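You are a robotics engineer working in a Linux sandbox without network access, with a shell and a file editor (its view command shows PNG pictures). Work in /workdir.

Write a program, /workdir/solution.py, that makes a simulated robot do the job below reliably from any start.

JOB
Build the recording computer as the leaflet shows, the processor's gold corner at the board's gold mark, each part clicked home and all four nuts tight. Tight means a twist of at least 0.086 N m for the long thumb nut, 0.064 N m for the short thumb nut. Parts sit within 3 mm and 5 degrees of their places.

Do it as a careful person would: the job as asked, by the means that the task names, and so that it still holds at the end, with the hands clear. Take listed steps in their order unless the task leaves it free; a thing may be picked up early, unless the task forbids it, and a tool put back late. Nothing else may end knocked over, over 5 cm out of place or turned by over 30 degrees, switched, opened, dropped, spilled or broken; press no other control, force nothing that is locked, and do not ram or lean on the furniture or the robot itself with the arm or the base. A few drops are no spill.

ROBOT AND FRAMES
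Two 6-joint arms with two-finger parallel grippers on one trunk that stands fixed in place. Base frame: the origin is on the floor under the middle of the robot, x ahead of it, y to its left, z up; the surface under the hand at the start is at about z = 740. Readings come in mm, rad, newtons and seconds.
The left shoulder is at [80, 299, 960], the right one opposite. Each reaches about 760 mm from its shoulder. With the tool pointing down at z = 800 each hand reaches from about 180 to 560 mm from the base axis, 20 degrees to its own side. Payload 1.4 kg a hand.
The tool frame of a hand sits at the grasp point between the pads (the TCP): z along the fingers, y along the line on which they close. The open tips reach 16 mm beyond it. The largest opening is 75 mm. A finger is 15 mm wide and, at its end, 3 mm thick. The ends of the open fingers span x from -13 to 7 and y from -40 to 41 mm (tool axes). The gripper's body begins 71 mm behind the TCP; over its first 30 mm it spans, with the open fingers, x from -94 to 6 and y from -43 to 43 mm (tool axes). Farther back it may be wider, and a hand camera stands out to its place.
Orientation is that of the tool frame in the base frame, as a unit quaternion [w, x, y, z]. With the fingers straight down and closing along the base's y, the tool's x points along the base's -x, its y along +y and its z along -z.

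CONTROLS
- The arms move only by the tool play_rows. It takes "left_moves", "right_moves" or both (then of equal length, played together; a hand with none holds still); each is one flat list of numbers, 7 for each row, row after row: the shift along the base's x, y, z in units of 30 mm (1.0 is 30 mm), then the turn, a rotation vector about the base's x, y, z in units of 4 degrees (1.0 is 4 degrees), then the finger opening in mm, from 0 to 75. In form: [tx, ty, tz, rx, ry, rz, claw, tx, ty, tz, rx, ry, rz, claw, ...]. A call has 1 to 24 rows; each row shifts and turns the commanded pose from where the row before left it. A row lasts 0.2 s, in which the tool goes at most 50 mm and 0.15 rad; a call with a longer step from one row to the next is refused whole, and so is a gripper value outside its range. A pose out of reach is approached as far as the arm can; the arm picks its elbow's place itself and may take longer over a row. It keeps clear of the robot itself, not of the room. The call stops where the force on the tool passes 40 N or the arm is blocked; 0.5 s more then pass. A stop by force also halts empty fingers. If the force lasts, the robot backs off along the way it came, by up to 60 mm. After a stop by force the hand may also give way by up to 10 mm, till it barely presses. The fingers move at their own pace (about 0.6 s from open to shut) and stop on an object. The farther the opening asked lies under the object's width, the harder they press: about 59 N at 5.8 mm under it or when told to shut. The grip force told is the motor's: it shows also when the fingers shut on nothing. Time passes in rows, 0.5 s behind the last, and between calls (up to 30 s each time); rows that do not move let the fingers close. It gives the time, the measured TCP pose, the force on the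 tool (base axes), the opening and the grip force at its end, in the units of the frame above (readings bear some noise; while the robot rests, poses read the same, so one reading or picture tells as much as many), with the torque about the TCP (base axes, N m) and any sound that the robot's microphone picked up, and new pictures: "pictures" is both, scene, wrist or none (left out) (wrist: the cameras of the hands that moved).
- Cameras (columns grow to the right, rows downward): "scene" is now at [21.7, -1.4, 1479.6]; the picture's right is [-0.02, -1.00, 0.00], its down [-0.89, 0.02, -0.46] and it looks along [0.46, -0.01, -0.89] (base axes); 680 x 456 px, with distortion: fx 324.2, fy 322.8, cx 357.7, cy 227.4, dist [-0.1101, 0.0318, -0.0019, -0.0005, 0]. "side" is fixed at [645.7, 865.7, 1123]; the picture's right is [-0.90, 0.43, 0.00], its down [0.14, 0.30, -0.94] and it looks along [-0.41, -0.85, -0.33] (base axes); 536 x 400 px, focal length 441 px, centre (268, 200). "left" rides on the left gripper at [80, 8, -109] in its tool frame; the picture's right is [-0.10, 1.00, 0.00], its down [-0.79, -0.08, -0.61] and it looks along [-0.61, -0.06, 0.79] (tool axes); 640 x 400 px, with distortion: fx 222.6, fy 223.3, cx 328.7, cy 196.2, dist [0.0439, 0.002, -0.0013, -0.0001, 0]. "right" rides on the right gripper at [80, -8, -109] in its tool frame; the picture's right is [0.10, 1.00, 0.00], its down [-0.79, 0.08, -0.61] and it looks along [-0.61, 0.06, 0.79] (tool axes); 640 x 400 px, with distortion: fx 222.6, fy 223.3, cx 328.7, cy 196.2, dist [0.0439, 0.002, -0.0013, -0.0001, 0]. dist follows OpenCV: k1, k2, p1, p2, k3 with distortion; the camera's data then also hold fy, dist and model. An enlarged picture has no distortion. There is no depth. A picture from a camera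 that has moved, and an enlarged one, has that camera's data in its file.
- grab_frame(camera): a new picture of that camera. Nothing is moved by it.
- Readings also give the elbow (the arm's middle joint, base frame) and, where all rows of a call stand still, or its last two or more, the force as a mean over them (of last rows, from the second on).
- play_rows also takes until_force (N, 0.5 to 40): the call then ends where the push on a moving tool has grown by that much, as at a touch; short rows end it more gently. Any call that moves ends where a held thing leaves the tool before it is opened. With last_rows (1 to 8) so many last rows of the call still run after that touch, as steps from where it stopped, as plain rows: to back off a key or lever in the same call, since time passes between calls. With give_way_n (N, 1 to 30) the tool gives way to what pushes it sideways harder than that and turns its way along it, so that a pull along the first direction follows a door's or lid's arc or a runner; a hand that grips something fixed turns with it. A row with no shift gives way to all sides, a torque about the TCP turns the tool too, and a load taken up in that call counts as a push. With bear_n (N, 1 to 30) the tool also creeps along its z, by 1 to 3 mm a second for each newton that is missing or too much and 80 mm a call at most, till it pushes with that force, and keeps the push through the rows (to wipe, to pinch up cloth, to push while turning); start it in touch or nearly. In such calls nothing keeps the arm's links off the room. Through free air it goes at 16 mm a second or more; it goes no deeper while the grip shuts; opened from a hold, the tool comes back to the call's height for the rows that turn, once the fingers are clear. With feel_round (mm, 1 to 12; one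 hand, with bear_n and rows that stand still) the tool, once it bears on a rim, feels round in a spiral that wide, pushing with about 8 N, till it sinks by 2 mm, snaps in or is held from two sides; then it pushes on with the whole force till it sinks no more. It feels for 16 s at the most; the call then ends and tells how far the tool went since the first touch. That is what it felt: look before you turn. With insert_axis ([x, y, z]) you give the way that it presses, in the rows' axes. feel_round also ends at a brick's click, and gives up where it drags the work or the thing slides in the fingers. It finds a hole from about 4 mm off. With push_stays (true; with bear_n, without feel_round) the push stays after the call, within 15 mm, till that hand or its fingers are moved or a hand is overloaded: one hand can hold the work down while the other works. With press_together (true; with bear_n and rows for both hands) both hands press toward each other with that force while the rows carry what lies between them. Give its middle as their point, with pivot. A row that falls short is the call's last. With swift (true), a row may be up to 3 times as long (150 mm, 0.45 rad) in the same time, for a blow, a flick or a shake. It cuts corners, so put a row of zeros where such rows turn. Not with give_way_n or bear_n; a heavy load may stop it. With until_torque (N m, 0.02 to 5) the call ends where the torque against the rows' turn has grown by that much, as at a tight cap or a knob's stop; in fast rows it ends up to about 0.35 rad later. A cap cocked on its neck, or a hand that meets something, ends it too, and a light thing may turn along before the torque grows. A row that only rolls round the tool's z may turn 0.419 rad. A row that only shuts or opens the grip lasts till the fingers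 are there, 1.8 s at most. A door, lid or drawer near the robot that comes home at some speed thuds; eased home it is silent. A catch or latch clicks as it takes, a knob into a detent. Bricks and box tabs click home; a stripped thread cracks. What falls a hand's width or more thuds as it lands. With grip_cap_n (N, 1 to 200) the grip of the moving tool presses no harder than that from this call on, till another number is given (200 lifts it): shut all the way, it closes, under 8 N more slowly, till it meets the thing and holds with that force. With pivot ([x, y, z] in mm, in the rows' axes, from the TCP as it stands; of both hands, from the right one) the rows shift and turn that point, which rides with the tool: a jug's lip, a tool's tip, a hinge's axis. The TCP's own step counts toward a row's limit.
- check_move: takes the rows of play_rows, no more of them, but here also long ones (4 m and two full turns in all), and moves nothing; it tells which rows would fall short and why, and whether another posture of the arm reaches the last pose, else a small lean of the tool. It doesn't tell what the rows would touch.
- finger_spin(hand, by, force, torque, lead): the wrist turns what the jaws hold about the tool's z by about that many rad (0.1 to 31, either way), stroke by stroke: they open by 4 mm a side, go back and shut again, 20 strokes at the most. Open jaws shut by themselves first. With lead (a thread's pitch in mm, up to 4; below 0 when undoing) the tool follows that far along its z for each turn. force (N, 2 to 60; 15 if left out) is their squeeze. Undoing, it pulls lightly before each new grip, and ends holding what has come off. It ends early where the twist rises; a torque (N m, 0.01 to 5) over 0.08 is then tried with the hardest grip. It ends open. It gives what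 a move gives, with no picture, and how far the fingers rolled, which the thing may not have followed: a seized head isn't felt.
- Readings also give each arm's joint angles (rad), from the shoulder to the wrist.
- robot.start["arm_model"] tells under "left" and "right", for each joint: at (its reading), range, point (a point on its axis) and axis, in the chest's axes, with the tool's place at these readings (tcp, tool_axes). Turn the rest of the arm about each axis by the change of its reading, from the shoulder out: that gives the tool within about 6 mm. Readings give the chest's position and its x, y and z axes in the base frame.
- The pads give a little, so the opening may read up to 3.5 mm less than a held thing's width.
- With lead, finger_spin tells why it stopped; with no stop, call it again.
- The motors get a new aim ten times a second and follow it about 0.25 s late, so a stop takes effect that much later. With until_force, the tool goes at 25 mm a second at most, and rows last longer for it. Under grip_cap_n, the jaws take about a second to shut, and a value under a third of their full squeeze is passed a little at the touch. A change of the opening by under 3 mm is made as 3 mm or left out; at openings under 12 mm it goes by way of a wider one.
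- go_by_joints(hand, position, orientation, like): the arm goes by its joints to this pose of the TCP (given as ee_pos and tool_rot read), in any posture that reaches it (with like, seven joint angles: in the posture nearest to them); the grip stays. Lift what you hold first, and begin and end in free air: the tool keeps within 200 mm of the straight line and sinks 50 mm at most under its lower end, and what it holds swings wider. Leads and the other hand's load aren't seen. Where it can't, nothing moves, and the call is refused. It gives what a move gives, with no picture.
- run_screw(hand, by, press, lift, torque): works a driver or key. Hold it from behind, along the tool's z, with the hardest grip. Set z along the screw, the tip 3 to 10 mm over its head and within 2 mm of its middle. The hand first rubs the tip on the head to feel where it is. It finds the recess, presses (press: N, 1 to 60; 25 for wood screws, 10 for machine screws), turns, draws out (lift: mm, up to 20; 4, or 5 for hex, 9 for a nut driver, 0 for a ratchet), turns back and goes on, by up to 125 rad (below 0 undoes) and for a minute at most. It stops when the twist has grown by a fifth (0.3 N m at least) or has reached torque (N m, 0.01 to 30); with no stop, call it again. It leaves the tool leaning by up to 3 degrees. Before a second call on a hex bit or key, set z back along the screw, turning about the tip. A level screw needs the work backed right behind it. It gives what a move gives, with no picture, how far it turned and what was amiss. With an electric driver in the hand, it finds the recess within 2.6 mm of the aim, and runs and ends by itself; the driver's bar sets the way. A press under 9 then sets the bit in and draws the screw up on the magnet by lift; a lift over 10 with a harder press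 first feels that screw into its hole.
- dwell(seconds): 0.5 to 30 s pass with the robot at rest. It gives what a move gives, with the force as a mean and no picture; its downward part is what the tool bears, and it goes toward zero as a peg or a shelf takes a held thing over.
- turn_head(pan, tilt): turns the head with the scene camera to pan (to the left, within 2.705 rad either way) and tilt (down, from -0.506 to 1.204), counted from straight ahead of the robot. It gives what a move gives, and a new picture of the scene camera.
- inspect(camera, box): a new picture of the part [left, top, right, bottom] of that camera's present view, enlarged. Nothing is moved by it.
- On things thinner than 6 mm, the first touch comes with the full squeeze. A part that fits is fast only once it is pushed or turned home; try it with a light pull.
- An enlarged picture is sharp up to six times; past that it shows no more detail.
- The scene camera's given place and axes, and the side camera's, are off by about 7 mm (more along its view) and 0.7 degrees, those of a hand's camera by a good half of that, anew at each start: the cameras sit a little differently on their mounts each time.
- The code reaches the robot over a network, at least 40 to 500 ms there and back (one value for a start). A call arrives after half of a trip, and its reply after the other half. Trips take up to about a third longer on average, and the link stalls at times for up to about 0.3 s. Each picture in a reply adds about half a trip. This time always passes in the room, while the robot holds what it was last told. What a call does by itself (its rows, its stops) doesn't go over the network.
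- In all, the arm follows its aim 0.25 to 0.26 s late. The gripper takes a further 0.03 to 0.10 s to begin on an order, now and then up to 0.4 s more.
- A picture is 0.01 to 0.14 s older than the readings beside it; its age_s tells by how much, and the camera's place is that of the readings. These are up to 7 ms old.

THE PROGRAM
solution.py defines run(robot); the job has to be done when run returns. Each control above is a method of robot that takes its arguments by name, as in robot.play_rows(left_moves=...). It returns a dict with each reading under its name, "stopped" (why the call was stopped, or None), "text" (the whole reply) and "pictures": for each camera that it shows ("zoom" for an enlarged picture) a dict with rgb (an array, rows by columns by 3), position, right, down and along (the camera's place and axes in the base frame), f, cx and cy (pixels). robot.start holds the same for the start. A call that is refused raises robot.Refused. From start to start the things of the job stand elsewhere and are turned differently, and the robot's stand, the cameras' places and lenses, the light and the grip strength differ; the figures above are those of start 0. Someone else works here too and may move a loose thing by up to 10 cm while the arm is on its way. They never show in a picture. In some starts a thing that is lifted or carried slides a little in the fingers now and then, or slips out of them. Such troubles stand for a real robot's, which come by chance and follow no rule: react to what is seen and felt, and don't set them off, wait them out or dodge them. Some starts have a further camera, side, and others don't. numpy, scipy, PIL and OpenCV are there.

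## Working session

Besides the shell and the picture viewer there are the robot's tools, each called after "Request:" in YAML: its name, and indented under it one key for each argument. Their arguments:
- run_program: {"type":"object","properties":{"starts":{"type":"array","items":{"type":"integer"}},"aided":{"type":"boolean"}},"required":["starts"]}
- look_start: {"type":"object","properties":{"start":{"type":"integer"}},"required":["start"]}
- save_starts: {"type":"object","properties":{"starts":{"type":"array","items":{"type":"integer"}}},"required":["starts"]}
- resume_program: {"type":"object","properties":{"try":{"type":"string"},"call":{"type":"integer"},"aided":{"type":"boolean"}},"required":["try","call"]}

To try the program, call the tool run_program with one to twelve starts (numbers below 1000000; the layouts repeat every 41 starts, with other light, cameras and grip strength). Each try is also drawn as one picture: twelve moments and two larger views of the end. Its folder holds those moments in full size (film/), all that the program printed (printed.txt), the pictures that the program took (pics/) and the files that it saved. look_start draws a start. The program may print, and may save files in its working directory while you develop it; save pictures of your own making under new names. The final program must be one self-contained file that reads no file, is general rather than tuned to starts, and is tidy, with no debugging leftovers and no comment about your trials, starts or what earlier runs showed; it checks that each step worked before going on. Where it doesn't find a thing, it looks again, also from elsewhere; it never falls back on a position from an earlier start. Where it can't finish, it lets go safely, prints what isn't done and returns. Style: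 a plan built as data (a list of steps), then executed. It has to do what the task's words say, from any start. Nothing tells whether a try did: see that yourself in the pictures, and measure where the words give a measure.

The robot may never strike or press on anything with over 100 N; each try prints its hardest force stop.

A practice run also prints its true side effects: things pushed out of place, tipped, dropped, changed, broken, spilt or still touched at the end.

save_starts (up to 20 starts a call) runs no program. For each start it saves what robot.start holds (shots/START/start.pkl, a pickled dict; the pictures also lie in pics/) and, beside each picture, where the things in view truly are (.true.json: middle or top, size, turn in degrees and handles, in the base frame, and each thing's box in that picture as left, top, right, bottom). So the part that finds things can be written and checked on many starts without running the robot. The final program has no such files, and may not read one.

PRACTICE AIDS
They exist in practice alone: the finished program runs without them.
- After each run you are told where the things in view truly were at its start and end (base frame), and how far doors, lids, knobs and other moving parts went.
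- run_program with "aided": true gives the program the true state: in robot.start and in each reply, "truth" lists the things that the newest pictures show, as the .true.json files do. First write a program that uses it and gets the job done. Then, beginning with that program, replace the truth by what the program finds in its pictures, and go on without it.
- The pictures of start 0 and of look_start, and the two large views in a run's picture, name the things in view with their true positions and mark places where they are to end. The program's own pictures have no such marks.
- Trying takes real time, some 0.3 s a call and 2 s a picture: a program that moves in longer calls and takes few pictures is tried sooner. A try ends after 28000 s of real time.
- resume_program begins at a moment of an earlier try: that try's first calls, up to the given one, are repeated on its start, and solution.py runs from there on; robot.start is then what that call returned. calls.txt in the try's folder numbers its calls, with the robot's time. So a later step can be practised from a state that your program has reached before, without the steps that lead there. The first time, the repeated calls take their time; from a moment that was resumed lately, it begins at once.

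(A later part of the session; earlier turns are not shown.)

```bash
cd /workdir; cat src/h_skills.py
```

```text
from g_planning import *

CALIBRATION_VIEWS = [(0.5, 0, (330, 330, 950)), (-0.5, 0.3, (420, 400, 930)), (1.2, 0, (360, 200, 930)), (0.5, 0, (330, 330, 950))]
SEARCH_SPOTS = [(175, y) for y in (-330, -150, -500, 330, 500, 100)] + list(itertools.product((380, 590), (-400, 400, 0)))
PITCH = 0.7         # mm that a nut sinks in a turn
FIRM = 27.0         # N with which a part is pushed till it clicks
GENTLE = 9.0        # N with which a part without a catch is pushed down
SQUEEZE = 34.0      # N of the grip that turns a nut; the fingers slip on it at about 0.22 N m
TIGHT = 0.15        # N m at which a nut counts as tight
PECKS = [(r * np.cos(a), r * np.sin(a)) for r, a in zip((0.8, 0.8, 0.8, 1.5, 1.5, 1.5), rad([0, 120, 240, 60, 180, 300]))]


# ---------------------------------------------------------------- what the hands can do

class Worker:
    """Moves, takes, seats and tightens, and checks each of these."""

    def __init__(self, robot, kinds):
        self.rig = Rig(robot)
        self.bench = Bench(self.rig, kinds)
        self.spoiled = []           # arms and tool poses with which something went wrong in the present step
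        self.attempt = None         # the arm and tool pose that are being tried

    # moving

    @staticmethod
    def parking(arm):
        return downward(-0.3 * arm.side, 0.15, (215, -560 * arm.side, 1000))

    def other(self, arm):
        return self.rig.arms[arm is self.rig.arms[0]]

    def check(self, arm, reply, target=None):
        """Makes sure that a move has kept the held thing and has arrived."""
        if arm.held and not arm.has_hold():
            raise Astray(f"the {arm.held.kind.name} has left the hand")
        if target is not None and (reply["stopped"] not in (None, "out of reach") or np.dot(apart(arm.pose, target), (1, 3)) > 18):
            arm.play([arm.reading])
            raise Trouble(f"the {arm.hand} arm did not get there: {reply['stopped']}")

    def move(self, arm, target, pace=8.0, mm=None):
        """A short, straight move; it ends within so many mm if these are given."""
        self.check(arm, arm.go(target, pace), target)
        if mm:
            arm.settle(target, mm)

    def travel(self, arm, target, opening=None, alone=True):
        """Goes to a pose on a way clear of all things; the other arm makes room first."""
        other = self.other(arm)
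        if alone and not other.held:
            self.park(other)
        arm.command, arm.trail = arm.reading, np.zeros(6)
        arm.opening = arm.opening if opening is None else opening
        way = find_way(arm, target, self.bench.bodies(arm.held) + other.bodies(other.pose))
        LOG(" travel", arm.hand, len(way), target[:3, 3], "tilt %.0f" % np.degrees(np.arccos(np.clip(-target[2, 2], -1, 1))))
        self.check(arm, arm.play([tool_pose(arm.side, q) for q in way]), target)

    def park(self, arm):
        if apart(arm.pose, self.parking(arm))[0] > 45:
            self.travel(arm, self.parking(arm), alone=False)

    # looking

    def prepare(self):
        """Clears the head's view, surveys the table and teaches each arm where it truly is."""
        for arm in self.rig.arms:
            arm.go(self.parking(arm), 36)
        self.bench.survey()
        for arm in self.rig.arms:
            for count, (yaw, tilt, (x, y, z)) in enumerate(CALIBRATION_VIEWS):
                self.travel(arm, downward(yaw * arm.side, tilt, (x, -y * arm.side, z)))
                if not count:
                    arm.find_mount()
                self.bench.look(arm)
        self.search()

    def survey(self):
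        for arm in self.rig.arms:
            self.park(arm)
        self.bench.survey()

    def view(self, point, *things):
        """Takes a hand's camera to a point, or to the things there. Gives the arm and its picture."""
        found = viewpoint(self.bench, np.array(point, float), *things)
        if not found:
            return None, None
        self.travel(*found, 75)
        return found[0], self.bench.look(found[0])

    def search(self):
        """Looks with the hands' cameras for the parts that the head has not found."""
        for spot in SEARCH_SPOTS:
            picture = self.bench.missing() and self.view((*spot, TABLE))[1]
            if picture:
                self.bench.things += Finder(picture, self.bench.bodies(), self.bench.ghosts).parts(self.bench.missing())
                SHOT(picture, self.bench.bodies(), "search")

    def sight(self, arm, thing, mm):
        """Finds a resting thing precisely with a hand's camera, and gives its pose."""
        picture = self.bench.look(arm)
        if not self.bench.sight(arm, thing, mm):
            found = self.bench.seek(picture, thing)
            trouble = Trouble if found and norm(found.middle - thing.middle) < 15 else Astray
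            raise trouble(f"the {thing.kind.name} is not as it was seen")
        return thing.pose

    # taking and putting

    def take(self, thing, stance, grasp, planner):
        """Takes a thing, from its rest or from the other hand, with the tool at a pose in the thing's frame."""
        arm, giver, pose = stance.arm, self.bench.holder(), thing.pose
        self.attempt = arm, stance.tool
        self.travel(arm, stance.away(1.5 * HOVER if giver else HOVER) @ pose @ grasp, opening_for(stance.grasp, 6 if giver else 4))
        for mm, doubt in ((14, 5), (0, 1.5)):
            pose = self.bench.sight_held(arm, giver, pose, doubt) if giver else self.sight(arm, thing, doubt)
            actual = Stance(arm, stance.grasp, pose, grasp @ inv(stance.grasp.pose))
            if not giver and (arm.calibration.room(actual.tool) < 0 or np.isinf(planner.tightness(actual, grace=2))):
                raise Trouble(f"the {thing.kind.name} needs another grasp")
            self.move(arm, stance.away(mm) @ actual.tool, 6, 0.7 + mm / 20)
        arm.grip(0)
        LOG(" grip", arm.hand, arm.width, stance.grasp.width, "F", arm.read("force"), ST(pose @ grasp, arm.pose))
        if not -3.8 < arm.width - stance.grasp.width < 2.5:
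            self.let_go(arm, opening_for(stance.grasp), stance.away(HOVER))
            raise Astray(f"the {thing.kind.name} was not caught")
        centred = shift(z=-12) @ inv(grasp)
        arm.hold = shift(z=12) @ nudged(centred, step_to(centred, shift(z=-12) @ inv(arm.pose) @ pose) * (0, 1, 0, 1, 0, 1))
        arm.held, arm.grasped = thing, (arm.hold, 1.0 if giver or thing.rest.mm > 2 else 0.15, arm.width)
        if giver:
            self.let_go(giver, min(giver.width + 12, 75), shift(*-1.5 * HOVER * giver.pose[:3, 2]))
            self.park(giver)
        else:
            self.move(arm, stance.away(HOVER) @ arm.pose)
        self.check(arm, None)
        self.bench.check_hold(arm, [arm.close_up(thing.surround(8))])

    def let_go(self, arm, opening, retreat):
        """Opens the fingers and makes a move away."""
        arm.held = None
        arm.grip(opening)
        self.move(arm, retreat @ arm.pose)

    def put_down(self, arm, place):
        """Sets the held thing down on the table, turned as in a pose."""
        thing = arm.held
        place = shift(z=TABLE - apply(place, thing.kind.shape.wire)[:, 2].min()) @ place
        self.attempt = arm, place @ inv(arm.hold)
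        self.travel(arm, shift(z=HOVER) @ place @ inv(arm.hold))
        self.bench.look(arm)
        self.bench.check_hold(arm, [arm.close_up(thing.surround(8))])
        self.move(arm, shift(z=4) @ place @ inv(arm.hold), 8, 1.0)
        self.check(arm, arm.go(shift(z=-0.5) @ place @ inv(arm.hold), 1.5, until_force=12))
        self.let_go(arm, min(arm.width + 9, 75), shift(z=HOVER))
        thing.eye = thing.middle + Z
        thing.rest = min((rest for rest in thing.kind.rests if rest.height == 0), key=lambda rest: place[2, :3] @ rest.down,
                         default=thing.rest)
        thing.pose = thing.settled()

    def lay_aside(self, arm):
        """Puts the held thing down wherever that can be done."""
        thing = arm.held
        obstacles = self.bench.bodies(thing) + SURROUNDINGS
        for tilt, yaw, spot in itertools.product((0, 0.3, 0.6), (0, 0.8, -0.8), free_spots(self.bench, thing)):
            place = downward(yaw, tilt, (*spot, 0)) @ arm.hold
            place = shift(z=TABLE - apply(place, thing.kind.shape.wire)[:, 2].min()) @ place
            tool = place @ inv(arm.hold)
            if arm.calibration.room(tool) > 0.1 and clearance(arm.bodies(tool, 75), obstacles, 1) > 0:
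                return self.put_down(arm, place)
        raise Trouble(f"there is no room for the {thing.kind.name}")

    def choose(self, step):
        """The part for a step, its planner and the stances by which it gets to its seat."""
        holder, seat = self.bench.holder(), self.bench.frame.pose @ step.seat
        things = [holder.held] if holder else [t for t in self.bench.things if t.kind is step.kind and t.seat is None]
        if not things:
            self.search()
            self.bench.ghosts.clear()
            raise (Astray if step.kind in self.bench.missing() else Trouble)(f"no {step.kind.name} was in sight")
        best = np.inf, None
        for least, thing in itertools.product((1.0, -2.0), sorted(things, key=lambda thing: norm(thing.middle - seat[:3, 3]))):
            if best[0] < (2.5 if least > 0 else np.inf):
                break
            planner = Planner(self.bench, thing, seat, step.rise, self.spoiled, least)
            cost, stances = planner.route(holder)
            best = (cost, (thing, planner, stances)) if cost < best[0] else best
        LOG("route %.1f" % best[0], best[1] and [s.arm.hand[0] + "a" * s.in_air + "%.0f" % np.degrees(np.arccos(np.clip(-s.tool[2, 2], -1, 1))) for s in best[1][2]])
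        if best[1]:
            return best[1]
        if holder:
            self.lay_aside(holder)
        else:
            arm, _ = self.view(things[0].middle, things[0])
            if arm:
                self.sight(arm, things[0], 5)
        raise Trouble(f"the {step.kind.name} cannot be brought to its place as it lies")

    def fetch(self, step):
        """Gets the part for a step into the hand that will seat it. Gives that arm and the part's pose in the frame."""
        thing, planner, stances = self.choose(step)
        frame, planned = self.bench.frame.pose, thing.pose
        for take, put in zip(stances[::2], stances[1::2]):
            grasp = inv(planned) @ take.tool
            if take.arm.held is not thing:
                self.take(thing, take, grasp, planner)
            planned = put.tool @ inv(grasp)
            self.attempt = put.arm, put.tool
            if put is stances[-1]:
                return put.arm, inv(frame) @ planned
            if put.in_air:
                self.travel(put.arm, planned @ inv(put.arm.hold))
            else:
                self.put_down(put.arm, planned)
                thing.pose = planned = put.place
                thing.rest = min((rest for rest in thing.kind.rests if rest.height == 0), key=lambda rest: planned[2, :3] @ rest.down)

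    # seating

    def align(self, arm, seat, rise):
        """Brings the held part just over its seat. Gives the seat's pose as that arm sees it."""
        thing = arm.held
        foot = thing.kind.shape.wire
        self.bench.follow_frame()
        self.travel(arm, shift(z=rise + HOVER) @ self.bench.frame.pose @ seat @ inv(arm.hold))
        for _ in range(5):
            pictures, frame = self.bench.views(arm, np.vstack([thing.surround(6), thing.surround(2, self.bench.frame.pose @ seat)]))
            self.bench.check_hold(arm, pictures)
            target = shift(z=rise + 3) @ frame @ seat
            miss = norm((apply(thing.pose, foot) - apply(target, foot)) * (1, 1, 0.4), axis=1).max()
            LOG("  miss %.2f" % miss, ST(target, thing.pose))
            if arm.calibration.room(target @ inv(arm.hold)) < 0:
                raise Trouble(f"the {thing.kind.name} has turned in the hand")
            if miss > 2.5:
                self.move(arm, target @ inv(arm.hold), 6, 0.8)
            else:
                arm.settle(target @ inv(arm.hold), 0.5)
                break
        return frame @ seat

    def sink(self, arm, level, step):
        """Lowers the held part towards a level of the tool, at first only just past the rim; True if it got down."""
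        rim = step.rise - step.thread
        for depth, allowed in [(rim - 5.5, 3.2)] * (rim > 8) + [(-1.5, 5 if step.clicks else min(0.4 * rim, 3.5) + 1.5)]:
            if arm.pose[2, 3] - level[2, 3] > depth + 1:
                self.check(arm, arm.go(shift(z=depth) @ level, 2, until_force=12))
            LOG(" lower", "h %.1f" % (arm.pose[2, 3] - level[2, 3]), "F", arm.read("force"), arm.read("wrist_torque") * 10, ST(level, arm.pose), self.rig.sounds)
            if arm.pose[2, 3] - level[2, 3] > depth + allowed:
                return False
        return True

    def lower(self, arm, goal, step):
        """Lowers the held part into its seat; where it meets the rim, it feels round or tries close by. True if it got down."""
        level = goal @ inv(arm.hold)
        if self.sink(arm, level, step):
            return True
        if step.clicks:
            arm.feel(3)
            return self.sink(arm, level, step)
        for x, y in PECKS:
            self.move(arm, shift(x, y, step.rise - step.thread + 2.5) @ level, 4, 0.6)
            if self.sink(arm, shift(x, y) @ level, step):
                return True
        return False

    def press(self, arm, goal, most):
        """Pushes the held part straight down ever harder, till it clicks or so many newtons bear on it."""
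        level, force = goal @ inv(arm.hold), np.zeros(3)
        level = shift(z=max(arm.pose[2, 3] - level[2, 3] - 1, 0)) @ level
        for _ in range(12):
            felt, clicked, command = arm.read("force"), "snap" in self.rig.sounds, arm.command
            force += np.r_[0.5 * (felt - np.clip(felt, -3, 3))[:2], -3.5]
            reply = arm.follow([level], force=force)
            LOG("  press", force, arm.read("force"), arm.read("wrist_torque") * 10, ST(goal @ inv(arm.hold), arm.pose), self.rig.sounds, reply["stopped"])
            if reply["stopped"] == "out of reach":
                arm.command = command
            if clicked or reply["stopped"] or min(felt[2], arm.read("force")[2]) > most:
                break
        level = shift(z=0.5) @ goal @ inv(arm.hold) if "snap" in self.rig.sounds else level
        self.check(arm, arm.play([arm.command_for(level, force * share * (not reply["stopped"])) for share in (0.7, 0.4, 0.15, 0)]))

    def fit(self, step):
        """Fetches a part and seats it; a nut is only put on its stud."""
        arm, seat = self.fetch(step)
        thing, rested = arm.held, shift(z=step.thread)
        for tries in range(3):
            goal = rested @ self.align(arm, seat, step.rise)
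            self.rig.sounds = ""
            down = self.lower(arm, goal, step)
            if down and not step.thread:
                self.press(arm, goal, FIRM if step.clicks else GENTLE)
            if "snap" in self.rig.sounds or down and not step.clicks:
                break
            self.move(arm, shift(z=step.rise + 12) @ goal @ inv(arm.hold), 4)
            arm.grasped = arm.hold, 1.0, arm.grasped[2]
        else:
            raise Trouble(f"the {thing.kind.name} does not go home")
        self.let_go(arm, min(arm.grasped[2] + 8, 75), shift(z=HOVER))
        thing.seat, thing.pose = rested @ seat, self.bench.frame.pose @ rested @ seat
        self.bench.follow_frame()
        self.confirm(arm, thing, step)

    def confirm(self, arm, thing, step):
        """Checks by eye that a part that has been let go sits in its seat; if not, it counts as loose again."""
        off = self.bench.measure(arm, thing, thing.seat, 1.5, 1.5)
        if off is None:
            self.bench.things.remove(thing)
            raise Astray(f"the {thing.kind.name} is not in its seat")
        lean = np.degrees(np.arccos(min(off[2, 2], 1)))
        if norm(off[:2, 3]) > 2 + step.clicks or off[2, 3] > (3 if step.clicks or step.thread else 1.6) or lean > 4:
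            thing.pose, thing.seat, thing.eye = thing.pose @ off, None, thing.middle + Z
            thing.rest = Rest(-Z, thing.pose[2, 3] - TABLE, 2, 2.5)
            raise Trouble(f"the {thing.kind.name} sits askew")

    # screwing

    def stroke(self, arm, poses, axis):
        """Grips a nut at the first of the poses, turns it through them and lets go. True if it resisted."""
        arm.grip(0, SQUEEZE)
        if not 15 < arm.width < 21.5:
            self.let_go(arm, 28, shift(z=HOVER))
            raise Astray("the nut is not between the fingers")
        reply = arm.follow(poses[1:], until_torque=TIGHT)
        twist = arm.read("wrist_torque")[2] + np.cross(arm.pose[:3, 3] - axis, arm.read("force"))[2] / 1000
        LOG("  stroke %.2f" % twist, "F", arm.read("force"), arm.width, ST(poses[-1], arm.pose), self.rig.sounds, reply["stopped"])
        arm.grip(28)
        return twist > TIGHT or reply["stopped"] not in (None, "out of reach")

    def wind(self, arm, poses, axis, turns):
        """Turns a nut, stroke by stroke, till it resists twice in a row or for so many turns. Gives them and whether it did."""
        made, resisted = 0.0, 0
        while True:
            resisted = resisted + 1 if self.stroke(arm, poses, axis) else 0
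            reached = int(np.argmin([apart(arm.pose, pose)[1] for pose in poses]))
            made += reached * apart(*poses[:2])[1] / 360
            if resisted > 1 or made > turns:
                return made, resisted > 0
            self.check(arm, arm.follow(poses[reached::-1]), poses[0])

    def tighten(self, step):
        """Screws a nut down till the fingers slip on it, and checks that it has sunk onto its seat."""
        nut = next((thing for thing in self.bench.things if thing.kind is step.kind and thing.seat is not None
                    and apart(thing.seat, step.seat)[0] < 12), None)
        if not nut:
            self.fit(step)
            return self.tighten(step)
        self.bench.follow_frame()
        frame, seat = self.bench.frame.pose, step.seat
        found = Planner(self.bench, nut, frame @ seat, 0, self.spoiled).stroke()
        if not found:
            raise Trouble("there is no room to turn the nut")
        (stance, span), height = found, nut.seat[2, 3] - seat[2, 3]
        arm, self.attempt = stance.arm, (stance.arm, stance.tool)
        arc = [inv(frame) @ about((frame @ seat)[:3, 3], turn(Z * -a)) @ stance.tool
               for a in np.linspace(0, span, math.ceil(span / 0.14) + 1)]
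        LOG("strokes", arm.hand, round(np.degrees(span)), height)
        for _ in range(3):
            self.travel(arm, shift(z=HOVER) @ frame @ arc[0], 28)
            frame = self.bench.views(arm, nut.surround(15))[1]
            self.move(arm, frame @ arc[0], 6, 1.0)
            arm.trail = np.zeros(6)
            turns, resisted = self.wind(arm, [frame @ tool for tool in arc], (frame @ seat)[:3, 3], max(height, 0) / PITCH + 2)
            self.move(arm, shift(z=HOVER) @ arm.pose)
            self.bench.follow_frame()
            nut.seat = shift(z=max(height - turns * PITCH, 0) / 2) @ seat
            nut.pose = self.bench.frame.pose @ nut.seat
            off = self.bench.measure(arm, nut, seat, 0.3, (0.2, 0.2, 2.5))
            if off is None:
                self.bench.things.remove(nut)
                raise Astray("the nut has left its stud")
            if off[2, 3] < 1.8 and (resisted or height < 1.8):
                nut.seat = seat
                return
            height, nut.seat = off[2, 3], shift(z=off[2, 3]) @ seat
        raise Trouble("the nut does not get tight")

    # coming back from trouble

    def recover(self, trouble):
        """Brings hands and knowledge into a state from which a step can be tried again."""
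        self.spoiled += [self.attempt] if self.attempt else []
        self.attempt = None
        for arm in self.rig.arms:
            if arm.held and not arm.has_hold():
                self.bench.things.remove(arm.held)
                arm.held = None
            if not arm.held and arm.opening == 0:
                arm.grip(arm.width + 10)
        if isinstance(trouble, Astray):
            self.survey()
```

```bash
cd /workdir; cat src/f_bench.py src/i_job.py src/devlog.py
```

```text
from e_arm import *

HEAD = {"pan": 0.03, "tilt": 1.08}
WIDE_VIEW = [80, 0, 560, 300]
SEEN = 0.45         # the share of its edges that has to be found for a thing to count as seen


# ---------------------------------------------------------------- what is known of the table

class Bench:
    """The things on the table and the looks by which they are kept track of. The head's camera sets the world's axes."""

    def __init__(self, rig, kinds):
        self.rig = rig
        self.kinds = kinds
        self.things = []
        self.ghosts = []            # bodies that a close look showed not to be there
        self.head = self.frame = self.rim = self.table_chart = self.board_chart = None

    def bodies(self, *but):
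        return [thing.body for thing in self.things if thing not in but]

    def missing(self):
        return list((Counter(self.kinds) - Counter(thing.kind for thing in self.things)).elements())

    def on_table(self, points, margin):
        """Which points lie among the things that stood on the table, and so surely over it."""
        return (points[:, :2] @ self.rim[:, :2].T + self.rim[:, 2]).max(1) < -margin

    def move_frame(self, pose):
        self.frame.pose = self.board_chart.frame = flat(*pose[:2, 3], yaw_of(pose))
        for thing in self.things:
            if thing.seat is not None:
                thing.pose = self.frame.pose @ thing.seat

    def holder(self):
        return next((arm for arm in self.rig.arms if arm.held), None)

    def head_view(self, points):
        """An enlarged picture of these points by the head's camera."""
        shot = self.rig.inspect("scene", self.rig.lenses["scene"].box(apply(inv(self.head), points), 2))
        screens = [body for arm in self.rig.arms for body in arm.bodies(arm.pose, arm.width)] + [(TRUNK, np.eye(4))]
        return Picture(shot["rgb"], shot["f"], (shot["cx"], shot["cy"]), self.head, screens)

    def follow_frame(self):
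        """Makes sure that the frame lies where it did, or follows it if it has slid."""
        frame = self.frame
        pose, share, _ = fit(FRAME.shape, frame.pose, [self.head_view(frame.surround(0))], self.bodies(frame),
                             spread((0.01, 0.01, 2), (5, 5, 0.02)), (6, 3, 1.5, 1))
        LOG("  frame %.2f" % share, ST(frame.pose, pose))
        if share < 0.6 * SEEN:
            raise Astray("the frame has moved")
        if np.dot(apart(pose, frame.pose), (1, 2.5)) > 0.7:
            self.move_frame(pose)

    def panorama(self):
        """The whole table at the head camera's sharpest."""
        lens = self.rig.lenses["scene"]
        grid = np.array(list(itertools.product(np.arange(150, 781, 30), np.arange(-660, 721, 30), (TABLE, TABLE + 60))))
        pixels = lens.pixels(apply(inv(self.head), grid))
        pixels = pixels[((pixels > 0) & (pixels < lens.size)).all(1)]
        width, height = (math.ceil(v / 6) for v in lens.size)
        tiles = []
        for top in range(int(pixels[:, 1].min()), int(pixels[:, 1].max()) - 8, height - 6):
            columns = pixels[(pixels[:, 1] >= top) & (pixels[:, 1] < top + height), 0]
            count = math.ceil((np.ptp(columns) - 8) / (width - 8))
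            for left in np.linspace(columns.min(), columns.max() - width, count).astype(int).tolist():
                shot = self.rig.inspect("scene", [left, top, left + width, top + height])
                tiles.append(Picture(shot["rgb"], shot["f"], (shot["cx"], shot["cy"]), self.head))
        whole = mosaic(tiles)
        whole.screens = [(TRUNK, np.eye(4))]
        return whole

    def first_view(self):
        """Turns the head to the table, finds the frame and levels the world's axes by it."""
        self.head = camera_pose(self.rig.call("turn_head", **HEAD)["pictures"]["scene"])
        self.rig.call("dwell", seconds=2)
        picture = self.panorama()
        found = Finder(picture, []).find(FRAME)
        if not found:
            raise Trouble("the frame is not to be seen")
        self.frame = Thing(FRAME, flat(*found.pose[:2, 3], yaw_of(found.pose)), Rest(-Z, 8.6, 0.1, 0.2))
        self.head = picture.pose = self.frame.pose @ inv(found.pose) @ self.head
        self.board_chart = Chart([picture], self.frame.pose, pm(122), pm(122), BOARD_TOP, 0.5, 16)
        return picture

    def later_view(self):
        """Looks again, and finds the frame again."""
        picture = self.panorama()
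        found = Finder(picture, []).near(FRAME, self.frame.middle, 200, [self.frame.rest])
        if found and found.score > 0.35:
            self.move_frame(found.pose)
        return picture

    def survey(self):
        """Finds all loose things anew with the head's camera and charts the table."""
        picture = self.later_view() if self.frame else self.first_view()
        fixed = [thing for thing in self.things[1:] if thing.seat is not None or any(arm.held is thing for arm in self.rig.arms)
                 or thing.kind in self.kinds and TRUNK.hides(picture.eye, thing.middle[None])[0]]
        fixed = [self.frame] + fixed
        former, self.things = [thing for thing in self.things if thing not in fixed], list(fixed)
        finder = Finder(picture, self.bodies(), self.ghosts)
        x = max(self.frame.pose[0, 3] + 280, 640)
        foot = finder.find(LEAFLET_FOOT, [np.array([x, 0, TABLE])], 220, 0.3)
        self.things.append(Thing(LEAFLET, foot.pose if foot else flat(x - 40, 0, 0), LEAFLET.rests[0]))
        finder.bodies.append(self.things[-1].body)
        parts = finder.parts(self.missing(), former)
        self.things += parts + finder.furniture(self.frame, parts, former)
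        if self.rim is None:
            feet = [thing.middle[None] for thing in self.things] + [apply(self.frame.pose, FRAME.shape.corners[0] * 0.9)]
            self.rim = ConvexHull(np.vstack(feet)[:, :2]).equations
        self.table_chart = Chart([picture], np.eye(4), (130, 860), (-700, 760), TABLE, 1.0, 36)
        self.table_chart.forget(picture, self.bodies() + picture.screens)
        LOG("survey", [(t.kind.name, round(t.score, 2)) for t in self.things if 0 < t.score < 0.6], "missing", [k.name for k in self.missing()])
        SHOT(picture.cut(np.array([[160, -560, 740], [160, 600, 740], [760, 620, 740], [760, -550, 740]]), 1.0), self.bodies(), "survey")

    def look(self, arm, box=WIDE_VIEW):
        """A picture by a hand's camera; it also tells the arm where it truly is."""
        picture = arm.picture(box)
        J = arm.calibration.slopes(arm.calibration.state, arm.mount @ shift(z=250))[3:]
        doubt = np.sqrt(np.trace(J @ arm.calibration.cover @ J.T))
        for reach in sorted({float(np.clip(3 * doubt, 5, 40)), 40.0}):
            picture.pose = arm.pose @ arm.mount
            count, cover = locate(picture, [self.table_chart, self.board_chart], self.bodies(), reach, 4, 15)
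            before = arm.pose  # dev
            placed = count >= (25 if reach > 12 else 10) and arm.calibration.observe(
                arm.mount, picture.pose, 2 * cover + np.linalg.inv(spread(0.04, 0.15)))
            LOG("  look", arm.hand, round(doubt, 1), round(reach), count, placed, ST(before, arm.pose))
            if placed:
                break
        arm.update()
        picture.pose, picture.screens = arm.pose @ arm.mount, finger_bodies(arm.pose, arm.width)
        return picture

    def sight(self, arm, thing, mm):
        """Fits a resting thing, known to about so many mm, to a close-up; True if it is there."""
        picture = arm.close_up(thing.surround(2 * mm + 4))
        rests = [rest for rest in thing.kind.rests if thing.kind.folds == 0 and (rest.down == thing.rest.down).all()]
        tries = []
        for rest in rests if thing.rest in rests else [thing.rest]:
            way = thing.middle - thing.eye
            other = Thing(thing.kind, shift(*way * (rest.height - thing.rest.height) / way[2]) @ thing.pose, rest)
            prior = other.slack(np.degrees(mm / thing.kind.shape.ball()[1]), mm)
            guess = other.settled() if rest.mm < 2 else other.pose
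            pose, share = recognise([picture], thing.kind.shape, guess, self.bodies(thing), prior)
            tries.append((share - 0.04 * apart(guess, pose)[0] / mm, share, pose, rest))
        _, share, pose, rest = max(tries, key=lambda entry: entry[0])
        LOG("  sight", thing.kind.name, [(round(t[0], 2), round(t[1], 2)) for t in tries], rest.height, ST(thing.pose, pose))
        SHOT(picture, [(thing.kind.shape, pose)], "sight")
        if share > SEEN:
            thing.pose, thing.rest, thing.eye = pose, rest, picture.eye
        return share > SEEN

    def sight_held(self, arm, giver, guess, mm):
        """The pose of the thing in the giver's hand, as the other arm sees it."""
        thing = giver.held
        picture = arm.close_up(thing.surround(2 * mm + 4, guess))
        picture.screens += hand_bodies(guess @ inv(giver.hold), giver.width)
        pose, share = recognise([picture], thing.kind.shape, guess, [], spread_in(arm.pose @ shift(z=30), guess, 0.4 * mm, mm))
        LOG("  sight held %.2f" % share, ST(guess, pose))
        SHOT(picture, [(thing.kind.shape, pose)], "air")
        if share < SEEN:
            raise Trouble(f"the {thing.kind.name} is not to be made out in the other hand")
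        return pose

    def seek(self, picture, thing):
        """Looks for a thing round its last place; it is struck off if it is not found."""
        finder = Finder(picture, self.bodies(thing))
        found = finder.find(thing.kind, [finder.behind(thing.middle)], 45) or finder.find(thing.kind, least=0.55)
        LOG("  seek", thing.kind.name, found and (round(found.score, 2), ST(thing.pose, found.pose)))
        SHOT(picture, [(found or thing).body], "seek")
        if not found:
            self.ghosts.append(thing.body)
        self.things.remove(thing)
        self.things += [found] if found else []
        return found

    def check_hold(self, arm, pictures):
        """Fits the held thing to pictures, as it was taken or as it may have slipped."""
        thing, tool = arm.held, arm.pose
        shape, others = thing.kind.shape, self.bodies(thing)
        taken, doubt, width = arm.grasped
        guess = tool @ taken

        def slack(degrees, mm):
            return spread_in(tool @ shift(z=10), guess, (0.4, degrees, 0.4), (mm, 0.25, mm))

        pose, share, _ = fit(shape, thing.pose, pictures, others, slack(0.7 * doubt, doubt), (1.2, 0.7), guess)
        slipped, better = recognise(pictures, shape, guess, others, slack(4, 3))
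        if better < 1.2 * SEEN:
            slipped, better = max((slipped, better), recognise(pictures, shape, guess, others, slack(12, 7)), key=lambda entry: entry[1])
        LOG("  hold %.2f %.2f" % (share, better), ST(taken, inv(tool) @ pose), ST(taken, inv(tool) @ slipped), "SLIP" if better > share + 0.05 else "")
        if better > share + 0.05:
            pose, share, arm.grasped = slipped, better, (inv(tool) @ slipped, 1.0, width)
        arm.hold = inv(tool) @ pose
        arm.update()
        for picture in pictures: SHOT(picture, [thing.body, self.frame.body], "hold")  # dev
        if share < 0.7 * SEEN:
            raise Trouble(f"the {thing.kind.name} is not to be made out in the hand")

    def views(self, arm, points):
        """Close-ups of a spot on the frame by the hand and the head, and the frame's pose as that hand sees it."""
        wide, close, head = self.look(arm), arm.close_up(points), self.head_view(points)
        pose, share, _ = fit(FRAME.shape, self.frame.pose, [wide, close], self.bodies(self.frame),
                             spread((0.1, 0.1, 0.5), (1, 1, 0.3)), (2, 1, 0.6))
        LOG("  views %.2f" % share, ST(self.frame.pose, pose))
        if share < 0.6 * SEEN:
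            raise Astray("the frame has moved")
        head.pose = pose @ inv(self.frame.pose) @ self.head
        return [close, head], pose

    def measure(self, arm, thing, seat, degrees, mm):
        """The pose, relative to its seat, of a part that has been let go on the frame; None if it is not there."""
        pictures, frame = self.views(arm, thing.surround(10))
        guess = frame @ inv(self.frame.pose) @ thing.pose
        pose, share = recognise(pictures, thing.kind.shape, guess, self.bodies(thing), spread(degrees, mm))
        LOG("  measure %.2f" % share, ST(frame @ seat, pose))
        for picture in pictures: SHOT(picture, [(thing.kind.shape, pose)], "measure")  # dev
        return inv(frame @ seat) @ pose if share > 0.8 * SEEN else None
from h_skills import *


# ---------------------------------------------------------------- the plan

@dataclass(eq=False)
class Step:
    name: str
    skill: callable
    kind: Kind
    seat: np.ndarray            # the part's final pose in the frame
    rise: float                 # mm over its seat at which it first meets something
    clicks: bool = False
    thread: float = 0.0         # mm by which it is screwed down


PLAN = [
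    Step("seat the processor", Worker.fit, PROCESSOR, shift(0, 50, 30.9), 3.5),
    Step("seat the heat sink", Worker.fit, HEAT_SINK, shift(0, 50, 36.6), 17),
    *(Step(f"screw on long nut {n}", Worker.tighten, LONG_NUT, shift(x, y, 43.6), 13.7, thread=4.5)
      for n, (x, y) in enumerate(STUDS, 1)),
    Step("click in the fan", Worker.fit, FAN, shift(0, 50, 73), 5, True),
    *(Step(f"click in memory stick {n}", Worker.fit, MEMORY, shift(x, y, 26.5), 6, True)
      for n, (x, y) in enumerate(MEMORY_SLOTS, 1)),
    Step("click in the chip cooler", Worker.fit, CHIP_COOLER, shift(82, -82, 26.4), 5, True),
    Step("click in the graphics card", Worker.fit, GRAPHICS, shift(*POSTS[0], 29.9), 10, True),
    Step("click in the sound card", Worker.fit, SOUND, shift(*POSTS[1], 29.9), 10, True),
    *(Step(f"screw on short nut {n}", Worker.tighten, SHORT_NUT, shift(x, y, 92.8), 9.2, thread=4.2)
      for n, (x, y) in enumerate(POSTS, 1)),
    *(Step(f"click in drive {n}", Worker.fit, DRIVE, shift(x, y, 13) @ turn(Z * PI), 20, True)
      for n, (x, y) in enumerate(BAYS, 1)),
]
TRIES = 8
TRIES = 4  # dev


def next_step(worker, left):
    """The next step; of like parts, the one that goes in farthest away, so that the others are not in its way."""
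    return max((step for step in left if step.kind is left[0].kind), key=lambda step: (worker.bench.frame.pose @ step.seat)[0, 3])


def carry_out(worker, step):
    """Does a step, and tries it again in another way when it goes wrong."""
    worker.spoiled, last = [], None
    for _ in range(TRIES):
        try:
            if last:
                worker.recover(last)
            return step.skill(worker, step)
        except Trouble as trouble:
            LOG("TROUBLE", type(trouble).__name__, trouble)
            last = trouble
    raise last


def withdraw(worker):
    """Puts down what is held and takes the hands clear."""
    for arm in sorted(worker.rig.arms, key=lambda arm: not arm.held):
        try:
            if arm.held and arm.has_hold():
                worker.lay_aside(arm)
            worker.park(arm)
        except Trouble as trouble:
            print(f"The {arm.hand} arm stays where it is: {trouble}.")


def run(robot):
    # final: worker, left = Worker(robot, [step.kind for step in PLAN]), list(PLAN)
    worker, left = RESUME(robot, lambda spy: Worker(spy, [step.kind for step in PLAN]), PLAN)  # dev
    try:
        if len(left) == len(PLAN) and not worker.bench.frame:  # dev
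            worker.prepare()  # dev
        # final: worker.prepare()
        while left:
            step = next_step(worker, left)
            MARK((worker, [PLAN.index(step) for step in left]), step.name)
            try:  # dev
                carry_out(worker, step)  # dev
            except Trouble as trouble:  # dev
                print("FAILED", step.name, trouble)  # dev
                LOG("FAILED", step.name)
                withdraw(worker)  # dev
            # final: carry_out(worker, step)
            left.remove(step)
    except Trouble as trouble:
        print(f"Given up: {trouble}. Not done: {', '.join(step.name for step in left)}.")
    withdraw(worker)
    if not left:
        print("The computer is built.")
"""dev only: logging hooks, stripped by the build"""
import os,sys,time,numpy as np
sys.path.insert(0,'/workdir/dev')
inrun='/runs/' in os.getcwd()
state={'n':0,'rig':None,'truth':{}}
def LOG(*a):
    if inrun:
        r=state['rig']; np.set_printoptions(precision=1,suppress=True,linewidth=200)
        a=[str(x).replace('np.float64','') for x in a if x is not None and not (isinstance(x,str) and not x)]
        with open('log.txt','a') as f: f.write(' '.join(a+(['@%d/%.0f cpu%.0f'%(r.robot.n,r.readings['time'],time.process_time())] if r and not a[0].startswith('  ') else []))+'\n')
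def ST(A,B):
    from a_geometry import step_to
    s=step_to(A,B); return '[%.1f %.1f %.1f|%.1f %.1f %.1f]'%tuple(np.r_[np.degrees(s[:3]),s[3:]])
def SHOT(picture,bodies,name):
    if inrun and picture is not None:
        import hook,cv2
        r=state['rig']; state['n']+=1
        cv2.imwrite('o%04d_%d%s.jpg'%(r.robot.n,state['n']%10,name),hook.draw(picture,bodies)[...,::-1],[cv2.IMWRITE_JPEG_QUALITY,85])
def MARK(job,name):
    if inrun:
        import hook; hook.checkpoint(job,state['rig']); LOG('=====',name)
def RESUME(robot,make,plan):
    import hook
    spy=hook.Spy(robot); got=hook.restore(spy)
    worker,left=(got[0],[plan[k] for k in got[1]]) if got else (make(spy),list(plan))
    state['rig']=worker.rig
    return worker,left
```

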